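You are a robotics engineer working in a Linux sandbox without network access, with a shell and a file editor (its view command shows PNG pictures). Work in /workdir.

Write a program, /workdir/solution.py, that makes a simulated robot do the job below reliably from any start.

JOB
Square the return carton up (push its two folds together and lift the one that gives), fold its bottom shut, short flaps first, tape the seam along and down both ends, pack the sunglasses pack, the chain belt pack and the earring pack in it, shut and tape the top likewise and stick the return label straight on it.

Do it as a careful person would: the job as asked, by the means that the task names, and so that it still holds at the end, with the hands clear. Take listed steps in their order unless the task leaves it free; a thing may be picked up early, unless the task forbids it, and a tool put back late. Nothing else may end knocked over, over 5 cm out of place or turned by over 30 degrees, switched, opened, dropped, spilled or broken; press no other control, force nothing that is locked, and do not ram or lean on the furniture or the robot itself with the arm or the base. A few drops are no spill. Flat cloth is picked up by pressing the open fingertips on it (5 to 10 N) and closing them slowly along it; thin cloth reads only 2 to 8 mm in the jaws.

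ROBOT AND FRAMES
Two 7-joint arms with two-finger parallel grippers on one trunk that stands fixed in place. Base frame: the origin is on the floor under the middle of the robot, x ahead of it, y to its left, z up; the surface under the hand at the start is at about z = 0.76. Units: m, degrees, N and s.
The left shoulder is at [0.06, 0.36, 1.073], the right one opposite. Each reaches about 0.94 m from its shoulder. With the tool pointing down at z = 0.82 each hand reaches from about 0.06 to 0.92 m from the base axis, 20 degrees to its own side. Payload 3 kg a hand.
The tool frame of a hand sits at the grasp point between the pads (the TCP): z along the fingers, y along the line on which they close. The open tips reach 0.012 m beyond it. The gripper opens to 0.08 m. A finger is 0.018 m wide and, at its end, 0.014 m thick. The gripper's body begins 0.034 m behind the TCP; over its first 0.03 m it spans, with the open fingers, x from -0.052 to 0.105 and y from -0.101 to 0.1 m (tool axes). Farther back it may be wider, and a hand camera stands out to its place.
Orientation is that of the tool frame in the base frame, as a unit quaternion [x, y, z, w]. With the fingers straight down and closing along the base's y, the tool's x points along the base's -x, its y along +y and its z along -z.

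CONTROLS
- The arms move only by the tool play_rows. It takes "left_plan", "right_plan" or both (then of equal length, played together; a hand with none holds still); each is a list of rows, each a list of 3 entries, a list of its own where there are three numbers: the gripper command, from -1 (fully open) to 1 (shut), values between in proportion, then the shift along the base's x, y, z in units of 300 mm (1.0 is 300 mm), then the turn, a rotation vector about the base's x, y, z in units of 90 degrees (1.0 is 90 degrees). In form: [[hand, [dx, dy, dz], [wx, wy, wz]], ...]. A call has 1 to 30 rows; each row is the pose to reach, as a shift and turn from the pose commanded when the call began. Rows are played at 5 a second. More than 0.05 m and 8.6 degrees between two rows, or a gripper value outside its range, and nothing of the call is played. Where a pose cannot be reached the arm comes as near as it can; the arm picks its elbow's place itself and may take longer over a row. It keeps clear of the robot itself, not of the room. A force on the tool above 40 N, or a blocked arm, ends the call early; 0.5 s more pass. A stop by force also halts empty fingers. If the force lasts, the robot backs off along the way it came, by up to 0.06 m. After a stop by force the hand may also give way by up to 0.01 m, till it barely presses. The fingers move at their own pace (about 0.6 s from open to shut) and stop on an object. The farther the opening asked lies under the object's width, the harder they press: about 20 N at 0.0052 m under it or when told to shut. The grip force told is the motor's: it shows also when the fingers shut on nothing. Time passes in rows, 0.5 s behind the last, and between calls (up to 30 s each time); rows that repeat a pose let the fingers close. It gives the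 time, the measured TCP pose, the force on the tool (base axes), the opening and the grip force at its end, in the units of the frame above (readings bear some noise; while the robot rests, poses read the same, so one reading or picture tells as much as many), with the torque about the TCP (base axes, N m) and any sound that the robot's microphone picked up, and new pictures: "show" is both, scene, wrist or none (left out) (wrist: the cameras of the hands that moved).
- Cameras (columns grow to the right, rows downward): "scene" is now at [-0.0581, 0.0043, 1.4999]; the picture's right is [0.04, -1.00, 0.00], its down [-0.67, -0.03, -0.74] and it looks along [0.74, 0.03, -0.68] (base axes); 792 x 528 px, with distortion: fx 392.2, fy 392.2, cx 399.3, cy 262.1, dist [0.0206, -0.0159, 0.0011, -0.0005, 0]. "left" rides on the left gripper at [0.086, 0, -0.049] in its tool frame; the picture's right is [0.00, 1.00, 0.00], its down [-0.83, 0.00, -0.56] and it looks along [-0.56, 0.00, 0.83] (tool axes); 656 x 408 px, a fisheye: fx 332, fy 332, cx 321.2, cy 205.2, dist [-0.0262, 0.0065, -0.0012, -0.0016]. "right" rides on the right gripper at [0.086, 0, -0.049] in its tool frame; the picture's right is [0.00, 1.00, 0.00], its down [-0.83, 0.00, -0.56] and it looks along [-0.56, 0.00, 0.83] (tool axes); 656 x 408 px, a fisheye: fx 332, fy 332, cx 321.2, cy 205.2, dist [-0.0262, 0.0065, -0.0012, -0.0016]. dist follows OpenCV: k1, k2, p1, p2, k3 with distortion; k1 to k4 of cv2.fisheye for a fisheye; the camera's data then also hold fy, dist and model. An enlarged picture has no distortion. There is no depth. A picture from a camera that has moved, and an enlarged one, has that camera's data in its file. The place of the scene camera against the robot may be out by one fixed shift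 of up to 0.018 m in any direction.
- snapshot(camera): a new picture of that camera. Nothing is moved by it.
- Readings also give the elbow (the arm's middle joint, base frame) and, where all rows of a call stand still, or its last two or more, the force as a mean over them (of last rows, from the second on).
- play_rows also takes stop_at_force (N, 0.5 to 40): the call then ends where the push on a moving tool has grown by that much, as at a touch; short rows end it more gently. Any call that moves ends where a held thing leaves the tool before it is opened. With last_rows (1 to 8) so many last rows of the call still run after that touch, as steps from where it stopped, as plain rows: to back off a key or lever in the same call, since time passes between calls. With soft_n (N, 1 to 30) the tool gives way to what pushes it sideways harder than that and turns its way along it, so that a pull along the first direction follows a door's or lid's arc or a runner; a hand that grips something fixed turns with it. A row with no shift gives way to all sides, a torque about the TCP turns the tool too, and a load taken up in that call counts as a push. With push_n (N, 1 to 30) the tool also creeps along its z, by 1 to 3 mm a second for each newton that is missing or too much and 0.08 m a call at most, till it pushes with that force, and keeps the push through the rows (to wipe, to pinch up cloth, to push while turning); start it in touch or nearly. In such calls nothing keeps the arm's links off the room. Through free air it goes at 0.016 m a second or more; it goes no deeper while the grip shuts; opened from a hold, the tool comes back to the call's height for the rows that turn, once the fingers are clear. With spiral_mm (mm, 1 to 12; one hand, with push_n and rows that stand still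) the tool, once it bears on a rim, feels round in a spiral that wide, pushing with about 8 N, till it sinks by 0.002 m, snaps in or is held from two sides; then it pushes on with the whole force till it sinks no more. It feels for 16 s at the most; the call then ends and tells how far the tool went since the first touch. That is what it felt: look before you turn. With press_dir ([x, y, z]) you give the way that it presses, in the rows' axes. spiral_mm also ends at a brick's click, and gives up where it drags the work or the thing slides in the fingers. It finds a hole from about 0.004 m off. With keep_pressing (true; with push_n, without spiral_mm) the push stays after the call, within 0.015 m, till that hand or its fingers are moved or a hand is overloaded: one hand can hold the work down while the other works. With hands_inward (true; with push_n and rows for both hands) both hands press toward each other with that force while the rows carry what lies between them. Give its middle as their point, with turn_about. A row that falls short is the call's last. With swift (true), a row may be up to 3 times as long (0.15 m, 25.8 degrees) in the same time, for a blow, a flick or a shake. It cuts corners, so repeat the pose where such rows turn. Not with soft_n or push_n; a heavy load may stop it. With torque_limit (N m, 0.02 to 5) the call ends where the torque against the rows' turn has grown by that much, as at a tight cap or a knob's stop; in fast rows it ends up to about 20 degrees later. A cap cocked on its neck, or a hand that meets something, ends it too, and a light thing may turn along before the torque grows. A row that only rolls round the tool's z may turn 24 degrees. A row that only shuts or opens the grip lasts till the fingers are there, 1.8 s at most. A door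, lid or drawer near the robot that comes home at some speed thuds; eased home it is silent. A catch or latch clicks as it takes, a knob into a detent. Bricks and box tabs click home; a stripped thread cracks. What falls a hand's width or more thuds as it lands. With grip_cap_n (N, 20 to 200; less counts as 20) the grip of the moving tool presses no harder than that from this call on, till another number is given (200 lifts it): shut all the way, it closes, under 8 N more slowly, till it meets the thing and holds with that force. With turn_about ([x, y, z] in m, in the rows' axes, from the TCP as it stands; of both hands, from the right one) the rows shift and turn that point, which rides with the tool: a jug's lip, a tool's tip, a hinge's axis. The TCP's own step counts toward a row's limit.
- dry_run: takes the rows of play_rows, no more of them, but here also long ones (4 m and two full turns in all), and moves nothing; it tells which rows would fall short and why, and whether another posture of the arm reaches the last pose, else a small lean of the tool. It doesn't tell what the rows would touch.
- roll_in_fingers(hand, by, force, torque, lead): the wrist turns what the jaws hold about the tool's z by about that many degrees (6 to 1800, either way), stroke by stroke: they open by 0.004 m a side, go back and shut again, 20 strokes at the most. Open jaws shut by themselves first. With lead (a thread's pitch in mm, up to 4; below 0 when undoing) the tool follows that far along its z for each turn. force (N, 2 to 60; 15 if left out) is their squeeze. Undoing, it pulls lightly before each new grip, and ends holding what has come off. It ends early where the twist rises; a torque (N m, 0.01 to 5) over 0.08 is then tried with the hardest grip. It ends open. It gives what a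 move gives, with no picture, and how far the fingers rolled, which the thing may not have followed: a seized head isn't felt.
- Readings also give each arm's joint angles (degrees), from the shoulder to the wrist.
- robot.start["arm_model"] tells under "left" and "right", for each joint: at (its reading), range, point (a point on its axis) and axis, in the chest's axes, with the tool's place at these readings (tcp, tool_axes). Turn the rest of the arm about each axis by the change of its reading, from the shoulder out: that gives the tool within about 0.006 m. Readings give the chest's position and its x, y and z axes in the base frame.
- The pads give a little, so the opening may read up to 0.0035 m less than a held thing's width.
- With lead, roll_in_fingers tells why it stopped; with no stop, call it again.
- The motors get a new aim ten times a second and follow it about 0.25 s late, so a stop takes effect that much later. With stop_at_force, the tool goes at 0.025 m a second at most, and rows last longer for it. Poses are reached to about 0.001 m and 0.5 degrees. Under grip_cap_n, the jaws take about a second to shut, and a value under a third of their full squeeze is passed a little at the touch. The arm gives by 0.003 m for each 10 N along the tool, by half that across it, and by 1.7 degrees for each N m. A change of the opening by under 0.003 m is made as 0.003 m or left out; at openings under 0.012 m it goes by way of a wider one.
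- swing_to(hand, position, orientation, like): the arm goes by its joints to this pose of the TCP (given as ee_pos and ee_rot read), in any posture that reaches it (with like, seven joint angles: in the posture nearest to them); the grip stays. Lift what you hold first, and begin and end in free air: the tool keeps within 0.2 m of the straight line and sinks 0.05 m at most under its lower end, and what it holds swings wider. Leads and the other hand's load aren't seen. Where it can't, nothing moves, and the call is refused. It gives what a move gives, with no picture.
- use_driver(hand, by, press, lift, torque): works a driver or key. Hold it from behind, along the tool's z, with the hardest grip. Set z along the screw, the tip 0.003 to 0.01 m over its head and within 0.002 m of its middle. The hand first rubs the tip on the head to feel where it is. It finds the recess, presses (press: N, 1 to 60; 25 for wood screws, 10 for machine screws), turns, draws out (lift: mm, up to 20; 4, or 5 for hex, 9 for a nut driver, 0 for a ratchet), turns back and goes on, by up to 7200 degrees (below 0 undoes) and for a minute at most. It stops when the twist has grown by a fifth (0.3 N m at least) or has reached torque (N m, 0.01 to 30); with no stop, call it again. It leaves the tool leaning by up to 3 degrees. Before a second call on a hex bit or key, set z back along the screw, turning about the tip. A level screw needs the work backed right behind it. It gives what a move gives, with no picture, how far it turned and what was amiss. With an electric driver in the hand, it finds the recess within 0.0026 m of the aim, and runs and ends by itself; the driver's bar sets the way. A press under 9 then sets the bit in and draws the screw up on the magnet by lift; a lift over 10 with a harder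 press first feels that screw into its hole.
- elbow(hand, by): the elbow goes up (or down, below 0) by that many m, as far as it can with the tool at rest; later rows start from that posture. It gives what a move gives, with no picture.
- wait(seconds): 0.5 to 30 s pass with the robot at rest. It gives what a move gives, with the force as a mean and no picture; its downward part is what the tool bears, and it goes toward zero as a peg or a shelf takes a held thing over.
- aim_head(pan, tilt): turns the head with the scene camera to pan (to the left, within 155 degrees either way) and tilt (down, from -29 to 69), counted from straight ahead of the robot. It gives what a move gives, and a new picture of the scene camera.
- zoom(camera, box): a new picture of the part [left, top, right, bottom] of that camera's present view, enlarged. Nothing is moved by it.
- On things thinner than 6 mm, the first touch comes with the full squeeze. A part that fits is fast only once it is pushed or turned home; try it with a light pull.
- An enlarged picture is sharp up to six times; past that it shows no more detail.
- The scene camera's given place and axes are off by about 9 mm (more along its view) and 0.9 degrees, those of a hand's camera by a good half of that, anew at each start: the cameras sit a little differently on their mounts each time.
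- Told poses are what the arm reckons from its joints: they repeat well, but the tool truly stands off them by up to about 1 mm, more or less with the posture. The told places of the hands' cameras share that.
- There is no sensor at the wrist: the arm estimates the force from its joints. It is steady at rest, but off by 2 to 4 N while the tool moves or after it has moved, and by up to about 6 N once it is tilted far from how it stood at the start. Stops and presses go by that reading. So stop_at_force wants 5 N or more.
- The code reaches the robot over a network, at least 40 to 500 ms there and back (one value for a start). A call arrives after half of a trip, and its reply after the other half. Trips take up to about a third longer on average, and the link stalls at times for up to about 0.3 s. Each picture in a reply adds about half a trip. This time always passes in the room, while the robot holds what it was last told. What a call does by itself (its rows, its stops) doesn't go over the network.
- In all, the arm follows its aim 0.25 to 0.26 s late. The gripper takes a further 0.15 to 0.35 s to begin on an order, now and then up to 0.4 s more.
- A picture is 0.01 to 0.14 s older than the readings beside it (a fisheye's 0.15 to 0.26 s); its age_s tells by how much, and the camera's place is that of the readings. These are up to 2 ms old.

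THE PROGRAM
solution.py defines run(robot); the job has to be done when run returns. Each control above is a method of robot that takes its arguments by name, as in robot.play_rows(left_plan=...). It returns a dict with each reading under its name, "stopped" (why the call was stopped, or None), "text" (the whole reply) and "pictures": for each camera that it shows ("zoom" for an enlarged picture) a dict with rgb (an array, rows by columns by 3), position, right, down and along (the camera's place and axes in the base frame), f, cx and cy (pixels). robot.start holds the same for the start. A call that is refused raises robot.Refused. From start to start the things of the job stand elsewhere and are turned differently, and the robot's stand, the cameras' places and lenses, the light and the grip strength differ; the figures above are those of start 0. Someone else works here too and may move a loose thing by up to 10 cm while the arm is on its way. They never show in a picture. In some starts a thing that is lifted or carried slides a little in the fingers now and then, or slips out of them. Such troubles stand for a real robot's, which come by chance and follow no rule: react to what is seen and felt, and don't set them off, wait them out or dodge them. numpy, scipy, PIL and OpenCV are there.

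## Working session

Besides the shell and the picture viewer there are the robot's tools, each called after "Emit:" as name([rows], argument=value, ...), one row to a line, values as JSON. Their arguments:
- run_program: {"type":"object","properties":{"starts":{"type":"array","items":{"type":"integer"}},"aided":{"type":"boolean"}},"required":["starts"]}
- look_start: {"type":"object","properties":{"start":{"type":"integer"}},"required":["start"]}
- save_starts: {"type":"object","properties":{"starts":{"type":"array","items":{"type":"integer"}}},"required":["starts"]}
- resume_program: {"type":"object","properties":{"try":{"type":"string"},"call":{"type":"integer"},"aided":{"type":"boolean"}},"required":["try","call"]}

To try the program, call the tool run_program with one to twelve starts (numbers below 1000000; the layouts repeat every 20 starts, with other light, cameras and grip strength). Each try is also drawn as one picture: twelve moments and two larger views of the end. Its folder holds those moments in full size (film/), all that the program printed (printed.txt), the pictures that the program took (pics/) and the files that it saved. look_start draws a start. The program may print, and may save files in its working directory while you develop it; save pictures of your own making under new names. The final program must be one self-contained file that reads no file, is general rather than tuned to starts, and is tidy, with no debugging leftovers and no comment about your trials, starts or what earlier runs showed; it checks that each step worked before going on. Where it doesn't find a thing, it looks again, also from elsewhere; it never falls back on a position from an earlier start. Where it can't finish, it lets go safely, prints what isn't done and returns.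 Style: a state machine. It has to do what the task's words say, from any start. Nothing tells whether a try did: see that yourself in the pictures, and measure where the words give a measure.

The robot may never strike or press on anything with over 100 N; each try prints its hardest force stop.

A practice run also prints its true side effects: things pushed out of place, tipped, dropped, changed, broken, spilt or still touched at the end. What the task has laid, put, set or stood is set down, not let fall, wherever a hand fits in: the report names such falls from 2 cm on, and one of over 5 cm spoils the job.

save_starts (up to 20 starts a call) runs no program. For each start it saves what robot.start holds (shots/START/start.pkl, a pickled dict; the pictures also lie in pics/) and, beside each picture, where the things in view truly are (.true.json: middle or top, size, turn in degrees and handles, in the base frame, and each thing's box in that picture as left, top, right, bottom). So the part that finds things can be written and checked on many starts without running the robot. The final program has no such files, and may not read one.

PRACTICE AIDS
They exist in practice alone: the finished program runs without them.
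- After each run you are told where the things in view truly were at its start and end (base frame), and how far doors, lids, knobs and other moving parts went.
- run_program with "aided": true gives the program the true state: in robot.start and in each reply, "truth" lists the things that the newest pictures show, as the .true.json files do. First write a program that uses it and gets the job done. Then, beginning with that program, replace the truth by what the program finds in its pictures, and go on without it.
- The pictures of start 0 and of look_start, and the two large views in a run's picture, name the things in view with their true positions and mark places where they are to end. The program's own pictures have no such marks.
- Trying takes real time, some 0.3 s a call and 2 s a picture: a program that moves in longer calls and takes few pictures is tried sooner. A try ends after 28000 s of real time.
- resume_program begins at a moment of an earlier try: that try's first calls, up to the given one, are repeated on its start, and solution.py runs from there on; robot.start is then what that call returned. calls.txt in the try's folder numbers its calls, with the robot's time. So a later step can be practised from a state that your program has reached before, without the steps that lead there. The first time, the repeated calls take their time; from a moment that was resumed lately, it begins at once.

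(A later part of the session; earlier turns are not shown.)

```bash
cd /workdir; wc -l src/*.py; cat src/h_job.py
```

```text
  148 src/a_geom.py
   90 src/b_chain.py
  206 src/c_arms.py
  242 src/d_ways.py
  226 src/e_view.py
   55 src/f_shapes.py
  151 src/g_eyes.py
  712 src/h_job.py
 1830 total


Carried = collections.namedtuple("Carried", "name grip above")


class Job:
    """The states of the job. Each does its step, checks it, and names the state that follows."""

    CHECKS = {"square": "make_room", "run_gun": "check_gun", "fetch_gun": "check_gun", "flip": "check_flip",
              "smooth": "check_label"}

    def __init__(self, robot):
        self.arms = Arms(robot)
        self.eyes = Eyes(self.arms)
        self.at = self.eyes.at
        self.end, self.interrupted = "bottom", None
        self.slots, self.carried = {}, {}
        self.place = self.brink = self.gun_home = None
        self.todo = ["square the carton up", "fold the bottom shut", "tape the bottom", *(f"pack the {name}" for name in PACKS),
                     "fold the top shut", "tape the top", "stick the label on"]

    @property
    def box(self):
        return self.at["carton"]

    @property
    def rim(self):
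        return RIM[self.end]

    @property
    def top(self):
        return self.rim + CARD / 2

    def tick(self, step):
        self.todo = [other for other in self.todo if other != step]

    def within(self, way):
        return [self.box * pose for pose in way]

    # Keeping track of the things

    def expect(self, pose=None, short=None, long=None):
        """Notes how the carton and its flaps should stand now, and keeps the arms' ways clear of them."""
        eyes = self.eyes
        if pose:
            self.at["carton"] = placed(*pose.p[:2], pose.yaw % 180)
        eyes.angles = np.array([was if now is None else now for was, now in zip(eyes.angles, (short, short, long, long))], float)
        ends = np.abs([Flap(out, self.rim).at(angle, FLAP, 0) for out, angle in zip(OUTS, eyes.angles)])
        for name, pair in (("short flaps", ends[:2]), ("long flaps", ends[2:])):
            self.arms.obstacles[name] = self.box, np.max([*pair, (LENGTH / 2, WIDTH / 2, self.rim)], 0) + 0.003

    def see(self, name, flaps=()):
        """Where the thing is now; of the carton, these flaps are looked for at any angle."""
        if not self.eyes.look(name, flaps):
            raise Trouble(f"the {name} is not where it was")
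        if name == "carton":
            self.expect()
        return self.at[name]

    def approach(self, name, ways):
        """Brings the hands to a thing and looks again; gives their ways, fitted to where the thing then is."""
        for _ in range(4):
            was = self.at[name]
            chosen = self.arms.bring(**ways())
            now = self.see(name)
            if now.near(was, 0.015, 6):
                return {h: [now * was.inv() * pose for pose in way] for h, way in chosen.items()}
        raise Trouble(f"the {name} does not stay in its place")

    def peer(self, h, target, out, height):
        """The view of a hand's camera from so far out of a target and above it."""
        self.arms.bring(**{h: [[viewpoint(target, out, height)]]})
        return self.eyes.glance(h)

    def circle(self, height, **targets):
        """The views of the hands' cameras from two sides of their targets."""
        views = []
        for side in (-65, 65):
            self.arms.bring(**{h: [[viewpoint(target, 0.2 * heading(azimuth(self.arms.chains[h].shoulder - target) + side), height)]]
                               for h, target in targets.items()})
            views += self.eyes.glance(*targets)
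        return views

    def search(self, name, fallen=False):
        """Looks for a thing where it was; failing that from other sides, and all over the table. True if it is found."""
        eyes, h, flaps = self.eyes, self.nearer(name), range(4) if name == "carton" else ()
        found = not fallen and eyes.look(name, flaps)
        if not found and name in PACKS and self.end == "top":
            found = self.packed(name, self.peer(h, self.box.p, -0.03 * X, 0.42))
        if not found:
            views = self.circle(0.44, **{h: grounded(self.at[name]).p})
            self.arms.park(h)
            views += eyes.take(self.at[name].p, 0.35)
            found = eyes.recover(name, views) and eyes.locate(name, views, flaps)
        if name == "carton":
            self.expect()
        return bool(found)

    def nearer(self, name):
        return "right" if name == "gun" or self.at[name].p[1] < self.place[1] + 0.06 else "left"

    def around(self, but=None):
        """What the hands have to keep clear of when they come down to the table."""
        things = [(self.at[name], np.multiply(self.eyes.sizes[name], (0.5, 0.5, 1))) for name in PACKS if name in self.at and name != but]
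        things += [(self.at["label"] * placed(0.0145, 0, 0, -FEEDER), (0.0715, 0.06, FEEDER + 0.001))]
        if "carton" in self.at:
            things += [self.arms.obstacles["short flaps"], self.arms.obstacles["long flaps"]]
        if but == "gun":
            return things + [self.arms.obstacles["behind"]]
        return things + [(grounded(self.at["gun"]) * placed(*middle, 0, 0), size) for middle, size in GUN_BLOCKS]

    def survey(self):
        arms, eyes = self.arms, self.eyes

        def find(name, height, turns):
            merit, shape = eyes.anywhere(name, hands, Pose(Z * height), turns)
            eyes.accept(name, shape)
            return merit

        self.at.clear()
        arms.obstacles["table"] = placed(0.9, 0, 0), (0.6, 1.2, FEEDER)
        arms.park(*SIDES)
        hands, flat_turns = eyes.glance(*SIDES), range(-132, -47, 7)
        find("flat carton", 0, flat_turns)
        middle = self.at["flat carton"].p
        scene = eyes.take(middle, 0.55, [])
        hands += self.circle(0.34, left=middle + 0.16 * Y, right=middle - 0.12 * Y)
        find("flat carton", 0, flat_turns)
        eyes.calibrate(hands)
        if eyes.locate("flat carton", hands) < SURE:
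            raise Trouble("the flat carton is not found")
        merits = {"label": find("label", FEEDER, range(-60, 61, 12)), "gun": find("gun", GUN_HEIGHT, range(-40, 61, 8)),
                  **{name: find(name, 0, range(-90, 90, 12)) for name in PACKS}}
        x, y = self.at["flat carton"].p[:2]
        self.place, self.brink = (x - np.interp(x, (0.5, 0.66), (-0.02, 0.045)), y + 0.05), x - 0.13
        arms.obstacles["behind"] = placed(x + 0.6, -0.3, 0), (0.4, 0.6, 0.28)
        for name in (name for name, merit in merits.items() if merit < SURE):
            if not self.search(name, fallen=True):
                raise Trouble(f"the {name} is not found")
        eyes.calibrate(scene + hands)
        self.gun_home = self.at["gun"]
        return "make_room"

    # Getting over a trouble

    def let_go(self):
        """Puts back what the hands carry and takes them away from the work. Gives the names of things that have fallen."""
        arms, fallen = self.arms, []
        arms.call("wait", seconds=0.5)
        arms.settle(*SIDES)
        for h, (name, grip, above) in list(self.carried.items()):
            if not arms.holds(h):
                self.unload(h)
                if name != "label":
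                    self.at[name] = self.at[name].shifted((arms.aim[h].p - self.at[name].p) * (X + Y))
                    fallen.append(name)
                continue
            arms.move(**{h: arms.aim[h].shifted(Z * 0.12)}, step=0.02)
            if name != "label":
                arms.go(**{h: above})
                self.set_down(h, grip)
        free = [h for h in SIDES if h not in self.carried]
        low = {h: arms.aim[h] for h in free if arms.aim[h].p[2] < TABLE + 0.3}
        if low:
            arms.grip(**{h: min(0.08, arms.opening(h) + 0.02 * arms.holds(h)) for h in low}, hold=3)
            with contextlib.suppress(Trouble):
                arms.move(**{h: [arms.aim[h].back(0.045), arms.aim[h].back(0.045).shifted(Z * 0.12)] for h in low}, step=0.02)
        arms.park(*free)
        return fallen

    def review(self):
        """Finds out anew where everything is, before the step that was interrupted is taken up again."""
        fallen = self.let_go()
        if self.interrupted != "survey":
            for name in sorted(self.at, key=lambda name: "carton" not in name):
                if name != "label" or self.interrupted not in ("stick", "smooth", "check_label"):
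                    self.search(name, name in fallen)
        return self.CHECKS.get(self.interrupted, self.interrupted)

    def give_up(self):
        with contextlib.suppress(Trouble, self.arms.robot.Refused):
            self.let_go()
        print("Not done:", "; ".join(self.todo))

    # Loose things: the packs and the tape gun

    def loose(self, name):
        return Loose.gun(round(self.at[name].R[2, 2])) if name == "gun" else Loose.pack(self.eyes.sizes[name])

    def graspable(self, name, grip):
        """Whether a grip is in reach and keeps the hand clear of the thing's neighbours."""
        stretch = np.linalg.norm(grip.back(0.21).p - self.arms.chains[self.nearer(name)].shoulder)
        return stretch < REACH and distance(grip * HAND_HULL, self.around(name)).min() > 0.005

    def pickings(self, name):
        """The ways to grip a thing; those of the best kind if there are any."""
        grips = [grounded(self.at[name]) * grip for grip in self.loose(name).grips]
        kinds = [[[grip.shifted(Z * 0.12), grip] for grip in kind if self.graspable(name, grip)] for kind in (grips[:2], grips[2:])]
        return kinds[0] or kinds[1]

    def pick(self, h, name, grip, jaws):
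        """Comes down on a thing and grips it; notes the way back, should it have to be put down again."""
        arms, above = self.arms, self.arms.joints(h)
        arms.move(**{h: grip.shifted(Z * 0.03)}, step=0.03)
        arms.move(**{h: grip}, step=0.012, hold=1)
        self.carried[h] = Carried(name, arms.aim[h], above)
        arms.load[h] = grip.inv() * grounded(self.at[name]) * self.loose(name).outline
        arms.grip(**{h: jaws}, hold=4)
        self.feel(h)

    def feel(self, h):
        if not self.arms.holds(h):
            raise Trouble(f"the {self.carried[h].name} is not in the fingers")

    def set_down(self, h, grip):
        arms = self.arms
        self.feel(h)
        arms.move(**{h: grip.shifted(Z * 0.025).opened(None)}, step=0.02, spin=5)
        arms.move(**{h: grip.shifted(Z * 0.002).opened(None)}, step=0.006, hold=1)
        arms.grip(**{h: self.carried[h].grip.jaws}, hold=3)
        self.unload(h)
        arms.move(**{h: arms.aim[h].shifted(Z * 0.12)}, step=0.03)

    def unload(self, h):
        del self.carried[h]
        self.arms.load[h] = np.zeros((0, 3))

    def shove(self, name):
        """Slides a thing, with the fingertips on it, to where the hand has room to grip it."""
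        arms, h, loose, start, others = self.arms, self.nearer(name), self.loose(name), grounded(self.at[name]), self.around(name)

        def room(frames, points):
            return distance(np.array([frame * points for frame in frames]), others).min(1)

        def stretch(hand):
            return np.linalg.norm(hand.back(0.21).p - arms.chains[h].shoulder)

        shifts = itertools.product(np.linspace(-0.09, 0.03, 9), np.linspace(-0.075, 0.075, 11), loose.turns)
        goals = [placed(*(start.p[:2] + [x, y]), start.yaw + a) for x, y, a in shifts
                 if x >= 0 or start.p[0] + x > self.brink + loose.size[0] / 2]
        free = np.minimum(room(goals, loose.outline), room([start.toward(goal, 0.5) for goal in goals], loose.outline) + 0.005)
        grips = [np.minimum(room(goals, grip * HAND_HULL), [REACH - stretch(goal * grip) for goal in goals]) for grip in loose.grips[:2]]
        worth = np.minimum(np.minimum(free, np.max(grips, 0)), 0.016)
        goal = goals[np.argmax(worth - [np.dot(start.gap(goal), (0.04, 0.00006)) for goal in goals])]
        hands = [loose.pressed(yaw, lean) for yaw in range(0, 360, 30) for lean in (0, -18, 18)]
        clear = [room([start.toward(goal, share) for share in (0, 0.5, 1)], hand * HAND_HULL).min() for hand in hands]
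        hands = [hand for hand, free in zip(hands, clear) if free >= min(0.005, max(clear))]
        hands = sorted(hands, key=lambda hand: max(REACH, stretch(start * hand)) - 0.1 * hand.jaws)[:8]
        stages = (start, 0.12), (start, 0.02), (start, 0), (goal, 0), (goal, 0.1)
        way = arms.bring(**{h: [[(frame * hand).shifted(Z * up) for frame, up in stages] for hand in hands]})[h]
        if not grounded(self.see(name)).near(start, 0.006, 4):
            return
        arms.move(**{h: way[1]}, step=0.03)
        arms.move(**{h: way[2]}, step=0.004, hold=1)
        arms.move(**{h: way[3]}, step=0.01, spin=4, hold=1)
        arms.move(**{h: way[4]}, step=0.03)
        self.at[name] = goal * start.inv() * self.at[name]
        self.see(name)

    # Squaring the carton up, and moving it

    def make_room(self):
        """Slides the flat carton to where the hands can come down beside its folds."""
        arms, flat, level = self.arms, self.at["flat carton"], Pose(0 * Z)
        hull = np.concatenate([*(squaring_way(h, level, level)[2] * HAND_HULL for h in SIDES), FLAT_HULL])
        farthest = max((flat * FLAT_HULL)[:, 0].max(), flat.p[0] + 0.16, 0.63) + 0.001
        places = [placed(x, flat.p[1] + y, yaw) for x in np.clip(flat.p[0] + np.linspace(-0.04, 0.03, 8), 0.44, 0.7)
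                  for y in np.linspace(-0.06, 0.06, 13) for yaw in range(-110, -67, 3)]
        places = [flat, *(place for place in places if (place * FLAT_HULL)[:, 0].max() < farthest)]
        room = distance(np.array([place * hull for place in places]), self.around()).min(1)
        k = 1 + np.argmax(np.minimum(room[1:], 0.022) - [np.dot(flat.gap(place), (0.05, 0.0001)) for place in places[1:]])
        if room[0] > min(0.012, room[k] - 0.004) and 0.43 < flat.p[0] < 0.71:
            return "square"

        def ways():
            stages = (*((self.at["flat carton"], up) for up in (0.15, 0.025, 0.008)), (places[k], 0.008), (places[k], 0.1))
            hands = {"left": touch(-0.135 * X, Z, leaning(heading(220), 15), heading(220), 0), "right": tip(0.135 * X, -Z, -Y, 0)}
            return {h: [[(frame * hands[h]).shifted(Z * up) for frame, up in stages]] for h in SIDES}

        way = self.approach("flat carton", ways)
        self.both(way, 1, step=0.03)
        self.both(way, 2, step=0.004, hold=1)
        self.both(way, 3, step=0.008, spin=3, hold=1)
        self.both(way, 4, step=0.03)
        self.at["flat carton"] = places[k]
        self.see("flat carton")
        return "make_room"

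    def both(self, way, part, **options):
        self.arms.move(**{h: way[h][part] for h in SIDES}, **options)

    def square(self):
        """Pushes the folds together, lifts the carton as it opens, bends it past square and stands it bottom up."""
        arms, flat = self.arms, self.at["flat carton"]
        stand, goal = placed(*self.place, -95), placed(*self.place, -68)
< truncated lines 306-407 >
                        for camera in (Y, -Y)), key=lambda choice: arms.plan(**choice)[0])

        way = self.approach("carton", ways)
        self.both(way, 1, step=0.03)
        self.both(way, slice(2, -1), step=0.012)
        self.both(way, -1)
        self.expect(short=58)
        self.see("carton", (0, 1))
        return "fold_long" if self.eyes.angles[:2].min() > 45 else "fold_short"

    def fold_long(self):
        """One hand holds the short flaps down while the other lays a long flap over them; then both long flaps are creased."""
        arms, ends = self.arms, {"left": X, "right": -X}

        def rest(side):
            return self.eyes.angles[2 if side[1] > 0 else 3]

        def pinch_ways(h, side):
            def rolled(angles, jaws=0.0, inset=0.018, over=0.0):
                flap = Flap(side, self.rim)
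                return self.within([pinch(flap, ends[h], a, jaws, inset).shifted(over * flap.normal(a)) for a in angles])

            return both_rolls(rolled([rest(side)], 0.045, -0.06) + rolled([rest(side)], 0.045) + rolled(np.linspace(rest(side), 60, 11))
                              + rolled((66, 72, 76, 76, 76, 60, 48, 35)) + rolled([35], 0.03) + rolled([35], 0.03, -0.035)
                              + rolled([30], 0, -0.035, 0.03) + rolled([30], 0, 0.006, 0.03)
                              + rolled((35, 45, 55, 65, 75, 82, 86, 86, 86, 70, 50, 35), 0, 0.006, PAD + 0.002)
                              + rolled([35], 0, -0.07, 0.03))

        def holding(side):
            return [self.within([holder(self.rim, -side, 60, 0.1), holder(self.rim, -side, 60, 0.02)]
                                + [holder(self.rim, -side, a) for a in (*range(60, 93, 4), 92)])]

        def ease(side):
            second = max((found[1] for found in arms.postures("right", pinch_ways("right", -side))), default=-math.inf)
            return rest(side) > 20, min(arms.plan(left=pinch_ways("left", side), right=holding(side))[0], second)

        def nip(h):
            arms.grip(**{h: 0}, hold=3)
            if not arms.holds(h):
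                raise Trouble("the flap is not between the fingers")

        if self.eyes.angles[2:].min() > 28:
            self.tick(f"fold the {self.end} shut")
            return "align"
        first = max((Y, -Y), key=ease)
        way = self.approach("carton", lambda: {"left": pinch_ways("left", first), "right": holding(first)})
        self.both(way, 1, step=0.025)
        nip("left")
        arms.move(right=way["right"][2:], step=0.012)
        arms.move(left=way["left"][3:13], step=0.014, spin=6.5, hold=1)
        arms.move(right=way["right"][0].shifted(Z * 0.01), step=0.03)
        way["right"] = arms.bring(right=pinch_ways("right", -first))["right"]
        arms.move(right=way["right"][1], step=0.025)
        nip("right")
        arms.move(right=way["right"][3:13], step=0.014, spin=6.5)
        self.both(way, slice(13, 21), step=0.014, spin=6.5)
        self.both(way, 21, hold=3)
        self.both(way, slice(22, 25), step=0.02, hold=1)
        self.both(way, slice(25, 32), step=0.014, spin=6.5, hold=1)
        self.both(way, slice(34, None), step=0.025)
        self.expect(short=SHUT, long=42)
        self.see("carton", (2, 3))
        return "fold_long"

    def spread(self):
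        """Bends the top flaps outward, a pair at a time, so that the hand fits in."""
        upright = np.flatnonzero(self.eyes.angles > -22)
        if not len(upright):
            return "pack"
        pair, out, most, leans = ("short", X, 95, (22, 15)) if upright[0] < 2 else ("long", Y, 75, (25, 10))
        flaps = dict(zip(SIDES, (Flap(out, self.rim), Flap(-out, self.rim))))
        way = self.approach("carton", lambda: {
            h: [self.within(spread_way(flaps[h], most, lean, camera)) for camera in (1, -1)[:1 + (h == "left" and pair == "short")]]
            for h, lean in zip(SIDES, leans)})
        self.both(way, slice(1, 3), step=0.02)
        self.both(way, slice(3, 10), step=0.012)
        self.both(way, slice(10, None), step=0.02)
        self.expect(**{pair: -most / 2})
        self.see("carton", (0, 1) if pair == "short" else (2, 3))
        return "spread"

    # Taping: a strip runs up the right end wall and along the seam past its middle; two strips make the seal

    def hold_shut(self):
        arms, rim = self.arms, self.rim
        way = [straddle(rim, 33, 0.06), straddle(rim, 33, 0.015), *(straddle(rim, angle) for angle in np.linspace(33, SHUT, 13)),
               straddle(rim, 90, 0.0015, 35), straddle(rim, 90, -0.0045, 35)]
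        if self.aligned():
            way = self.approach("carton", lambda: {"left": both_rolls(self.within(way))})["left"]
        if not self.aligned():
            return "align"
        arms.move(left=way[1], step=0.025)
        arms.move(left=way[2:], step=0.008, hold=2)
        self.expect(None, SHUT, SHUT)
        return "run_gun"

    def gun_way(self, gun):
        """From above the lying gun down to it, up and over to the carton, and along the tape's path."""
        edge, r = -LENGTH / 2 - CARD, ROLLER_RADIUS
        stations = [(edge - 0.07, 0.01, -55), (edge - 0.025, -0.057, -55), (edge - r + 0.007, -0.057, -55),
                    (edge - r + 0.007, -0.005, -55), (edge - r + 0.005, 0.006, -50), (edge - 0.003, r + 0.0005, -35),
                    (edge + 0.006, r - 0.0005, -25), (edge + 0.012, r - 0.004, -20), (0.015, r - 0.004, -20),
                    (0.012, 0.03, -35), (-0.04, 0.13, -45)]
        grip = gun * GUN_GRIP
        path = self.within([taping(self.top, *station) * GUN_GRIP for station in stations])
        lifted = grip.shifted(Z * 0.12)
        return [lifted.opened(0.05), grip, lifted, lifted.toward(path[0], 0.5).shifted(Z * 0.04), *path]

    def run_gun(self):
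        arms = self.arms
        grip = self.approach("gun", lambda: {"right": [self.gun_way(self.at["gun"])]})["right"][1]
        if not self.at["gun"].near(self.gun_home, 0.03, 15):
            self.gun_home = self.at["gun"]
        self.todo.append("put the tape gun back")
        self.pick("right", "gun", grip, 0)
        arms.move(right=self.gun_way(self.at["gun"])[2:5], step=0.02, spin=5)
        self.see("carton")
        way = self.gun_way(self.gun_home)
        if self.eyes.in_hand():
            arms.move(right=way[5], step=0.025)
            self.feel("right")
            arms.move(right=way[6], step=0.005, hold=2)
            arms.move(right=way[7], step=0.005)
            arms.move(right=way[8:12], step=0.008, spin=4)
            arms.move(right=way[12], step=0.006, hold=1)
            arms.move(right=way[13:], step=0.015, spin=4)
        self.feel("right")
        arms.go(right=self.carried["right"].above)
        self.set_down("right", way[1])
        self.at["gun"] = self.gun_home
        arms.move(left=arms.aim["left"].shifted(Z * 0.07), step=0.02)
        return "check_gun"

    def check_gun(self):
        if not self.see("gun").near(self.gun_home, 0.025, 12):
            return "fetch_gun"
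        self.tick("put the tape gun back")
        return "check_tape"

    def fetch_gun(self):
        """Takes the tape gun back from where it has fallen: by the usual grip if that can be had, else hanging by its tail."""
        arms, up = self.arms, round(self.at["gun"].R[2, 2])

        def level(gun):
            return [(gun * GUN_GRIP).shifted(Z * 0.12).opened(0.05), gun * GUN_GRIP]

        def hanging():
            rolls = [(way, np.sign(way[1].R[:, 0] @ self.at["gun"].R[:, 0]) * up) for way in self.pickings("gun")]
            return [[*way, way[1].shifted(Z * 0.33).opened(None), *(self.gun_home * pose for pose in laying_out(roll))]
                    for way, roll in rolls]

        if not up:
            way = self.approach("gun", lambda: {"right": both_rolls(toppling(self.at["gun"]))})["right"]
            arms.move(right=way[1:], step=0.012)
            self.search("gun", fallen=True)
            return "check_gun"
        if up > 0 and self.graspable("gun", self.at["gun"] * GUN_GRIP) and arms.plan(right=[level(self.at["gun"])])[0] > 3:
            self.pick("right", "gun", self.approach("gun", lambda: {"right": [level(self.at["gun"])]})["right"][1], 0)
            arms.move(right=arms.aim["right"].shifted(Z * 0.12), step=0.02)
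            way = arms.bring(right=[[pose.opened(None) for pose in level(self.gun_home)]])["right"]
        elif arms.plan(right=hanging())[0] > 0:
            way = self.approach("gun", lambda: {"right": hanging()})["right"]
            self.pick("right", "gun", way[1], 0)
            arms.move(right=way[2:-1], step=0.015, spin=5)
        else:
            self.shove("gun")
            return "check_gun"
        self.set_down("right", way[-1])
        self.at["gun"] = self.gun_home
        return "check_gun"

    def check_tape(self):
        """Looks at the right end of the carton and along its seam."""
        eyes, wall = self.eyes, -LENGTH / 2 - CARD
        self.arms.park("left")
        views = self.peer("right", self.box * (X * wall + Z * self.top), -0.17 * self.box.R[:, 0], 0.17)
        views += eyes.take(self.box * (Z * self.top), 0.26, ["left"])
        if not eyes.locate("carton", views, (2, 3)):
            raise Trouble("the carton is not where it was")
        if eyes.angles[2:].max() < 80:
            self.expect()
            return "hold_shut"
        self.expect(None, SHUT, SHUT)
        leg = [(wall - 0.0005, 0, self.top - down) for down in (0.038, 0.014)]
        taped = eyes.taped(leg + [(x, 0, self.top + 0.003) for x in (-0.095, -0.05, 0, 0.05, 0.095)], views)
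        if not taped[:5].all():
            return "hold_shut"
        if not taped[5:].all():
            return "turn_round"
        self.tick(f"tape the {self.end}")
        return "flip" if self.end == "bottom" else "peel"

    # The packs

    def packed(self, name, views):
        """Whether a pack shows in the carton; if so, it counts as packed."""
        slot = self.eyes.inside(name, views)
        if slot is not None:
            self.slots[name] = slot
            self.tick(f"pack the {name}")
            del self.at[name]
        return slot is not None

    def pack(self):
        arms, waiting = self.arms, [name for name in PACKS if name not in self.slots]

        def layings(h, slot):
            return [self.within(laying(h, slot, camera)) for camera in (1, -1)]

        def ease(h, ways):
            return max((found[1] for found in arms.postures(h, ways)), default=-math.inf)

        if not waiting:
            arms.obstacles.pop("flaps", None)
            return "fold_short"
        name = waiting[0]
        arms.obstacles["flaps"] = self.box, (0.17, 0.13, 0.165)
        if not self.pickings(name):
            self.shove(name)
            return "pack"
        slots = [slot for slot in (1, -1) if slot not in self.slots.values()] or [0]
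        h, slot = max(itertools.product(SIDES, slots), key=lambda c: min(ease(c[0], self.pickings(name)), ease(c[0], layings(*c))))
        arms.park(SIDES[h == "left"])
        width = self.eyes.sizes[name][1]
        self.pick(h, name, self.approach(name, lambda: {h: self.pickings(name)})[h][1], width - 0.0035)
        arms.move(**{h: arms.aim[h].shifted(Z * 0.14)}, step=0.025)
        above, put = self.approach("carton", lambda: {h: layings(h, slot)})[h]
        arms.move(**{h: put.shifted(Z * 0.1)}, step=0.02)
        self.feel(h)
        if not arms.move(**{h: put}, step=0.008, feel=True, stop_at_force=10) and arms.aim[h].p[2] > TABLE + 0.085:
            raise Trouble(f"the {name} does not go in")
        arms.grip(**{h: width + 0.01}, hold=3)
        self.unload(h)
        arms.move(**{h: above}, step=0.02)
        self.see("carton")
        if not self.packed(name, self.eyes.glance(h)):
            self.search(name, fallen=True)
        return "pack"

    # The label

    def spot(self):
        return self.box * placed(0, 0.039, 180, self.top)

    def on_spot(self, way):
        return [self.spot() * pose for pose in way]

    def peel(self):
        arms = self.arms
        if self.carried:
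            return "stick"
        arms.park("right")
        way = self.approach("label", lambda: {
            "left": [[self.at["label"] * pose for pose in peeling(camera)] + self.on_spot(sticking(camera)) for camera in (1, -1)]})["left"]
        arms.move(left=way[1], step=0.025)
        arms.move(left=way[2:4], step=0.01, hold=1)
        self.carried["left"] = Carried("label", way[3], None)
        arms.grip(left=0, hold=3)
        self.feel("left")
        arms.move(left=way[4:7], step=0.01)
        self.feel("left")
        return "stick"

    def stick(self):
        """The left hand lays the label down, and the right one holds it while the left lets go."""
        arms, was = self.arms, self.box
        if not self.carried:
            return "check_label"
        camera = np.sign(self.carried["left"].grip.R[:, 0] @ self.at["label"].R[:, 1])
        arms.move(left=self.on_spot(sticking(camera))[0], step=0.025)
        arms.bring(right=[self.on_spot(smoothing())])
        if not self.see("carton").near(was, 0.015, 6):
            return "stick"
        self.feel("left")
        way, wipe = self.on_spot(sticking(camera)), self.on_spot(smoothing())
        arms.move(left=way[1], step=0.015)
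        arms.move(left=way[2:], step=0.006)
        arms.move(right=wipe[1], step=0.02)
        arms.move(right=wipe[2], step=0.006, hold=1)
        arms.move(left=way[-1].shifted(Z * 0.004).opened(0.014), hold=3)
        self.unload("left")
        arms.move(left=arms.aim["left"].shifted(self.spot().R @ [-0.05, 0, 0.005]), step=0.008)
        arms.move(left=arms.aim["left"].shifted(self.spot().R @ [-0.1, 0, 0.08]))
        arms.move(right=wipe[3:], step=0.008)
        return "check_label"

    def smooth(self):
        wipe = self.approach("carton", lambda: {"right": [self.on_spot(smoothing())]})["right"]
        self.arms.move(right=wipe[1], step=0.02)
        self.arms.move(right=wipe[2:], step=0.008)
        return "check_label"

    def check_label(self):
        self.arms.park("left")
        views = self.peer("right", self.spot().p, -0.08 * Y, 0.25)
        self.arms.park("right")
        self.see("carton")
        paper = self.eyes.paper(self.spot(), views + self.eyes.take(self.spot().p, 0.16, []))
        if paper is None:
            return "smooth"
        if abs(paper[2]) < 8:
            self.tick("stick the label on")
        return "give_up" if self.todo else None


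def run(robot):
    job, state, visits = Job(robot), "survey", collections.Counter()
    while state:
        stage = state, job.end, len(job.slots)
        visits[stage] += 1
        try:
            state = getattr(job, state if visits[stage] <= PATIENCE else "give_up")()
        except (Trouble, robot.Refused) as trouble:
            print(f"Trouble in {state}: {trouble}")
            job.interrupted, state = job.interrupted if state == "review" else state, "review"
```

```bash
cd /workdir; sed -n 300,410p src/h_job.py
```

```text
                       for pitch in (0, -12, 12)]
            return max(choices, key=lambda choice: min(20, arms.plan(**choice)[0]))

        way = self.approach("flat carton", ways)
        if not self.at["flat carton"].near(flat, 0.015, 6):
            return "make_room"
        for part, step in ((1, 0.025), (2, 0.005), (slice(3, 5), 0.005), (slice(5, -2), 0.014)):
            self.both(way, part, step=step, spin=5)
        stages = [(stand, opening, 0.14) for opening in (75, 90, 105, 120, 131, 131, 131, 120, 105, 90)]
        stages += [(stand.toward(goal, share), 90, 0.14) for share in (0.25, 0.5, 0.75, 1)] + [(goal, 90, 0.131)]
        arms.move(**{h: [standing_fold(h, *stage) for stage in stages] for h in SIDES}, step=0.014, hold=1)
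        arms.move(**{h: [arms.aim[h].back(0.04), arms.aim[h].back(0.06).shifted(Z * 0.1)] for h in SIDES}, step=0.025)
        del self.at["flat carton"]
        self.expect(goal * placed(0, 0, 142, 0), 0, 0)
        return "check_square"

    def check_square(self):
        if not self.search("carton") or abs(self.eyes.skew) > 15:
            return "survey"
        self.tick("square the carton up")
        return "fold_short"

    def carry(self, ways, goal):
        """Both hands close in on the carton, move it and leave it. A way has three poses before the hold and two after."""
        way = self.approach("carton", ways)
        self.both(way, slice(1, 3), step=0.025)
        self.both(way, 3, step=0.004, hold=1)
        self.both(way, slice(4, -3), step=0.02, spin=6)
        self.both(way, -3, step=0.006, hold=1)
        self.expect(goal)
        self.both(way, slice(-2, None), step=0.025)

    def end_way(self, out, jaws, goal, stages):
        """A hand on an end wall; each stage tells the share of the way to the goal, and roll, pitch and height."""
        def at(stage, gap):
            return self.box.toward(goal, stage[0]) * end_grip(out, *stage[1:], gap, jaws)

        return [at(stages[0], 0.04).shifted(Z * 0.08), at(stages[0], 0.025), at(stages[0], 0.006),
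                *(at(stage, -0.0035) for stage in stages), at(stages[-1], 0.015), at(stages[-1], 0.03).shifted(Z * 0.12)]

    def aligned(self):
        return self.box.near(placed(*self.place, TAPING_YAW), 0.02, 8)

    def align(self):
        """Slides the carton by its end walls to where it is taped."""
        goal = placed(*self.place, TAPING_YAW)
        stages = [(share, 180, -15, self.rim - 0.023) for share in (0, 0.2, 0.4, 0.6, 0.8, 0.95, 1)]
        self.carry(lambda: {h: [self.end_way(out, 0.07, goal, stages)] for h, out in zip(SIDES, (X, -X))}, goal)
        self.see("carton")
        return "hold_shut"

    def turn_round(self):
        """Gives the shut carton half a turn in two goes, with a fingertip pressed on each of two opposite corners of its top."""
        def way(sign):
            def on(share, lift):
                frame = self.box.toward(goal, share)
                out = sign * heading(90 + 0.5 * wrap(azimuth(frame.R @ corner) - 90))
                return touch(frame * (sign * corner + Z * (self.top + lift)), Z, leaning(out, 15), out, 0)

            return [on(0, 0.08), on(0, 0.03), on(0, 0.008), *(on(s, -0.0035) for s in np.linspace(0, 1, 17)), on(1, 0.02), on(1, 0.08)]

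        for yaw in (TAPING_YAW + 88, TAPING_YAW)[self.box.yaw < 80:]:
            goal = placed(*self.place, yaw)
            corner = max((np.array([x, y, 0]) for x in (-0.095, 0.095) for y in (-0.066, 0.066)),
                         key=lambda c: self.box.toward(goal, 0.5).R @ c @ heading(100))
            self.carry(lambda: {"left": [way(1)], "right": [way(-1)]}, goal)
            self.see("carton")
        return "hold_shut"

    def flip(self):
        """Turns the carton over between the hands: it swivels on the left fingertips and the right hand rolls it."""
        axle, goal = 0.08, placed(self.place[0], self.place[1] - 0.03, 72)
        stages = [(0, 0, 15, self.top - axle), (0, 0, 15, 0.17), (0.4, 45, 10, 0.19), (0.6, 90, 2, 0.19), (0.6, 90, -2, 0.19),
                  (0.8, 135, -10, 0.19), (1, 189, -15, 0.16), (1, 189, -15, axle + 0.015), (1, 187, -15, axle + 0.002)]
        self.carry(lambda: {"left": [self.end_way(X, 0, goal, [(stage[0], 180, -15, stage[3]) for stage in stages])],
                            "right": [self.end_way(-X, 0.07, goal, [(stage[0], sense * stage[1], *stage[2:]) for stage in stages])
                                      for sense in (1, -1)]}, goal)
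        return "check_flip"

    def check_flip(self):
        """Whether the carton now shows its open top or still its shut bottom."""
        def suppose(end):
            self.end, self.eyes.rim, self.eyes.skew = end, RIM[end], 0.0
            self.expect(None, *[SHUT * (end == "bottom")] * 2)
            return self.eyes.nearby("carton", views)[0]

        views = self.eyes.take(self.box.p + Z * 0.1, 0.26)
        suppose(max(RIM, key=suppose))
        self.see("carton")
        return "spread" if self.end == "top" else "flip"

    # The flaps

    def fold_short(self):
        arms, flaps = self.arms, dict(zip(SIDES, (Flap(X, self.rim), Flap(-X, self.rim))))

        def ways():
            return max(({h: [self.within(prefold_way(flaps[h], min(0, angle), camera))] for h, angle in zip(SIDES, self.eyes.angles)}
                        for camera in (Y, -Y)), key=lambda choice: arms.plan(**choice)[0])

        way = self.approach("carton", ways)
        self.both(way, 1, step=0.03)
        self.both(way, slice(2, -1), step=0.012)
        self.both(way, -1)
        self.expect(short=58)
        self.see("carton", (0, 1))
        return "fold_long" if self.eyes.angles[:2].min() > 45 else "fold_short"

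    def fold_long(self):
        """One hand holds the short flaps down while the other lays a long flap over them; then both long flaps are creased."""
        arms, ends = self.arms, {"left": X, "right": -X}
```

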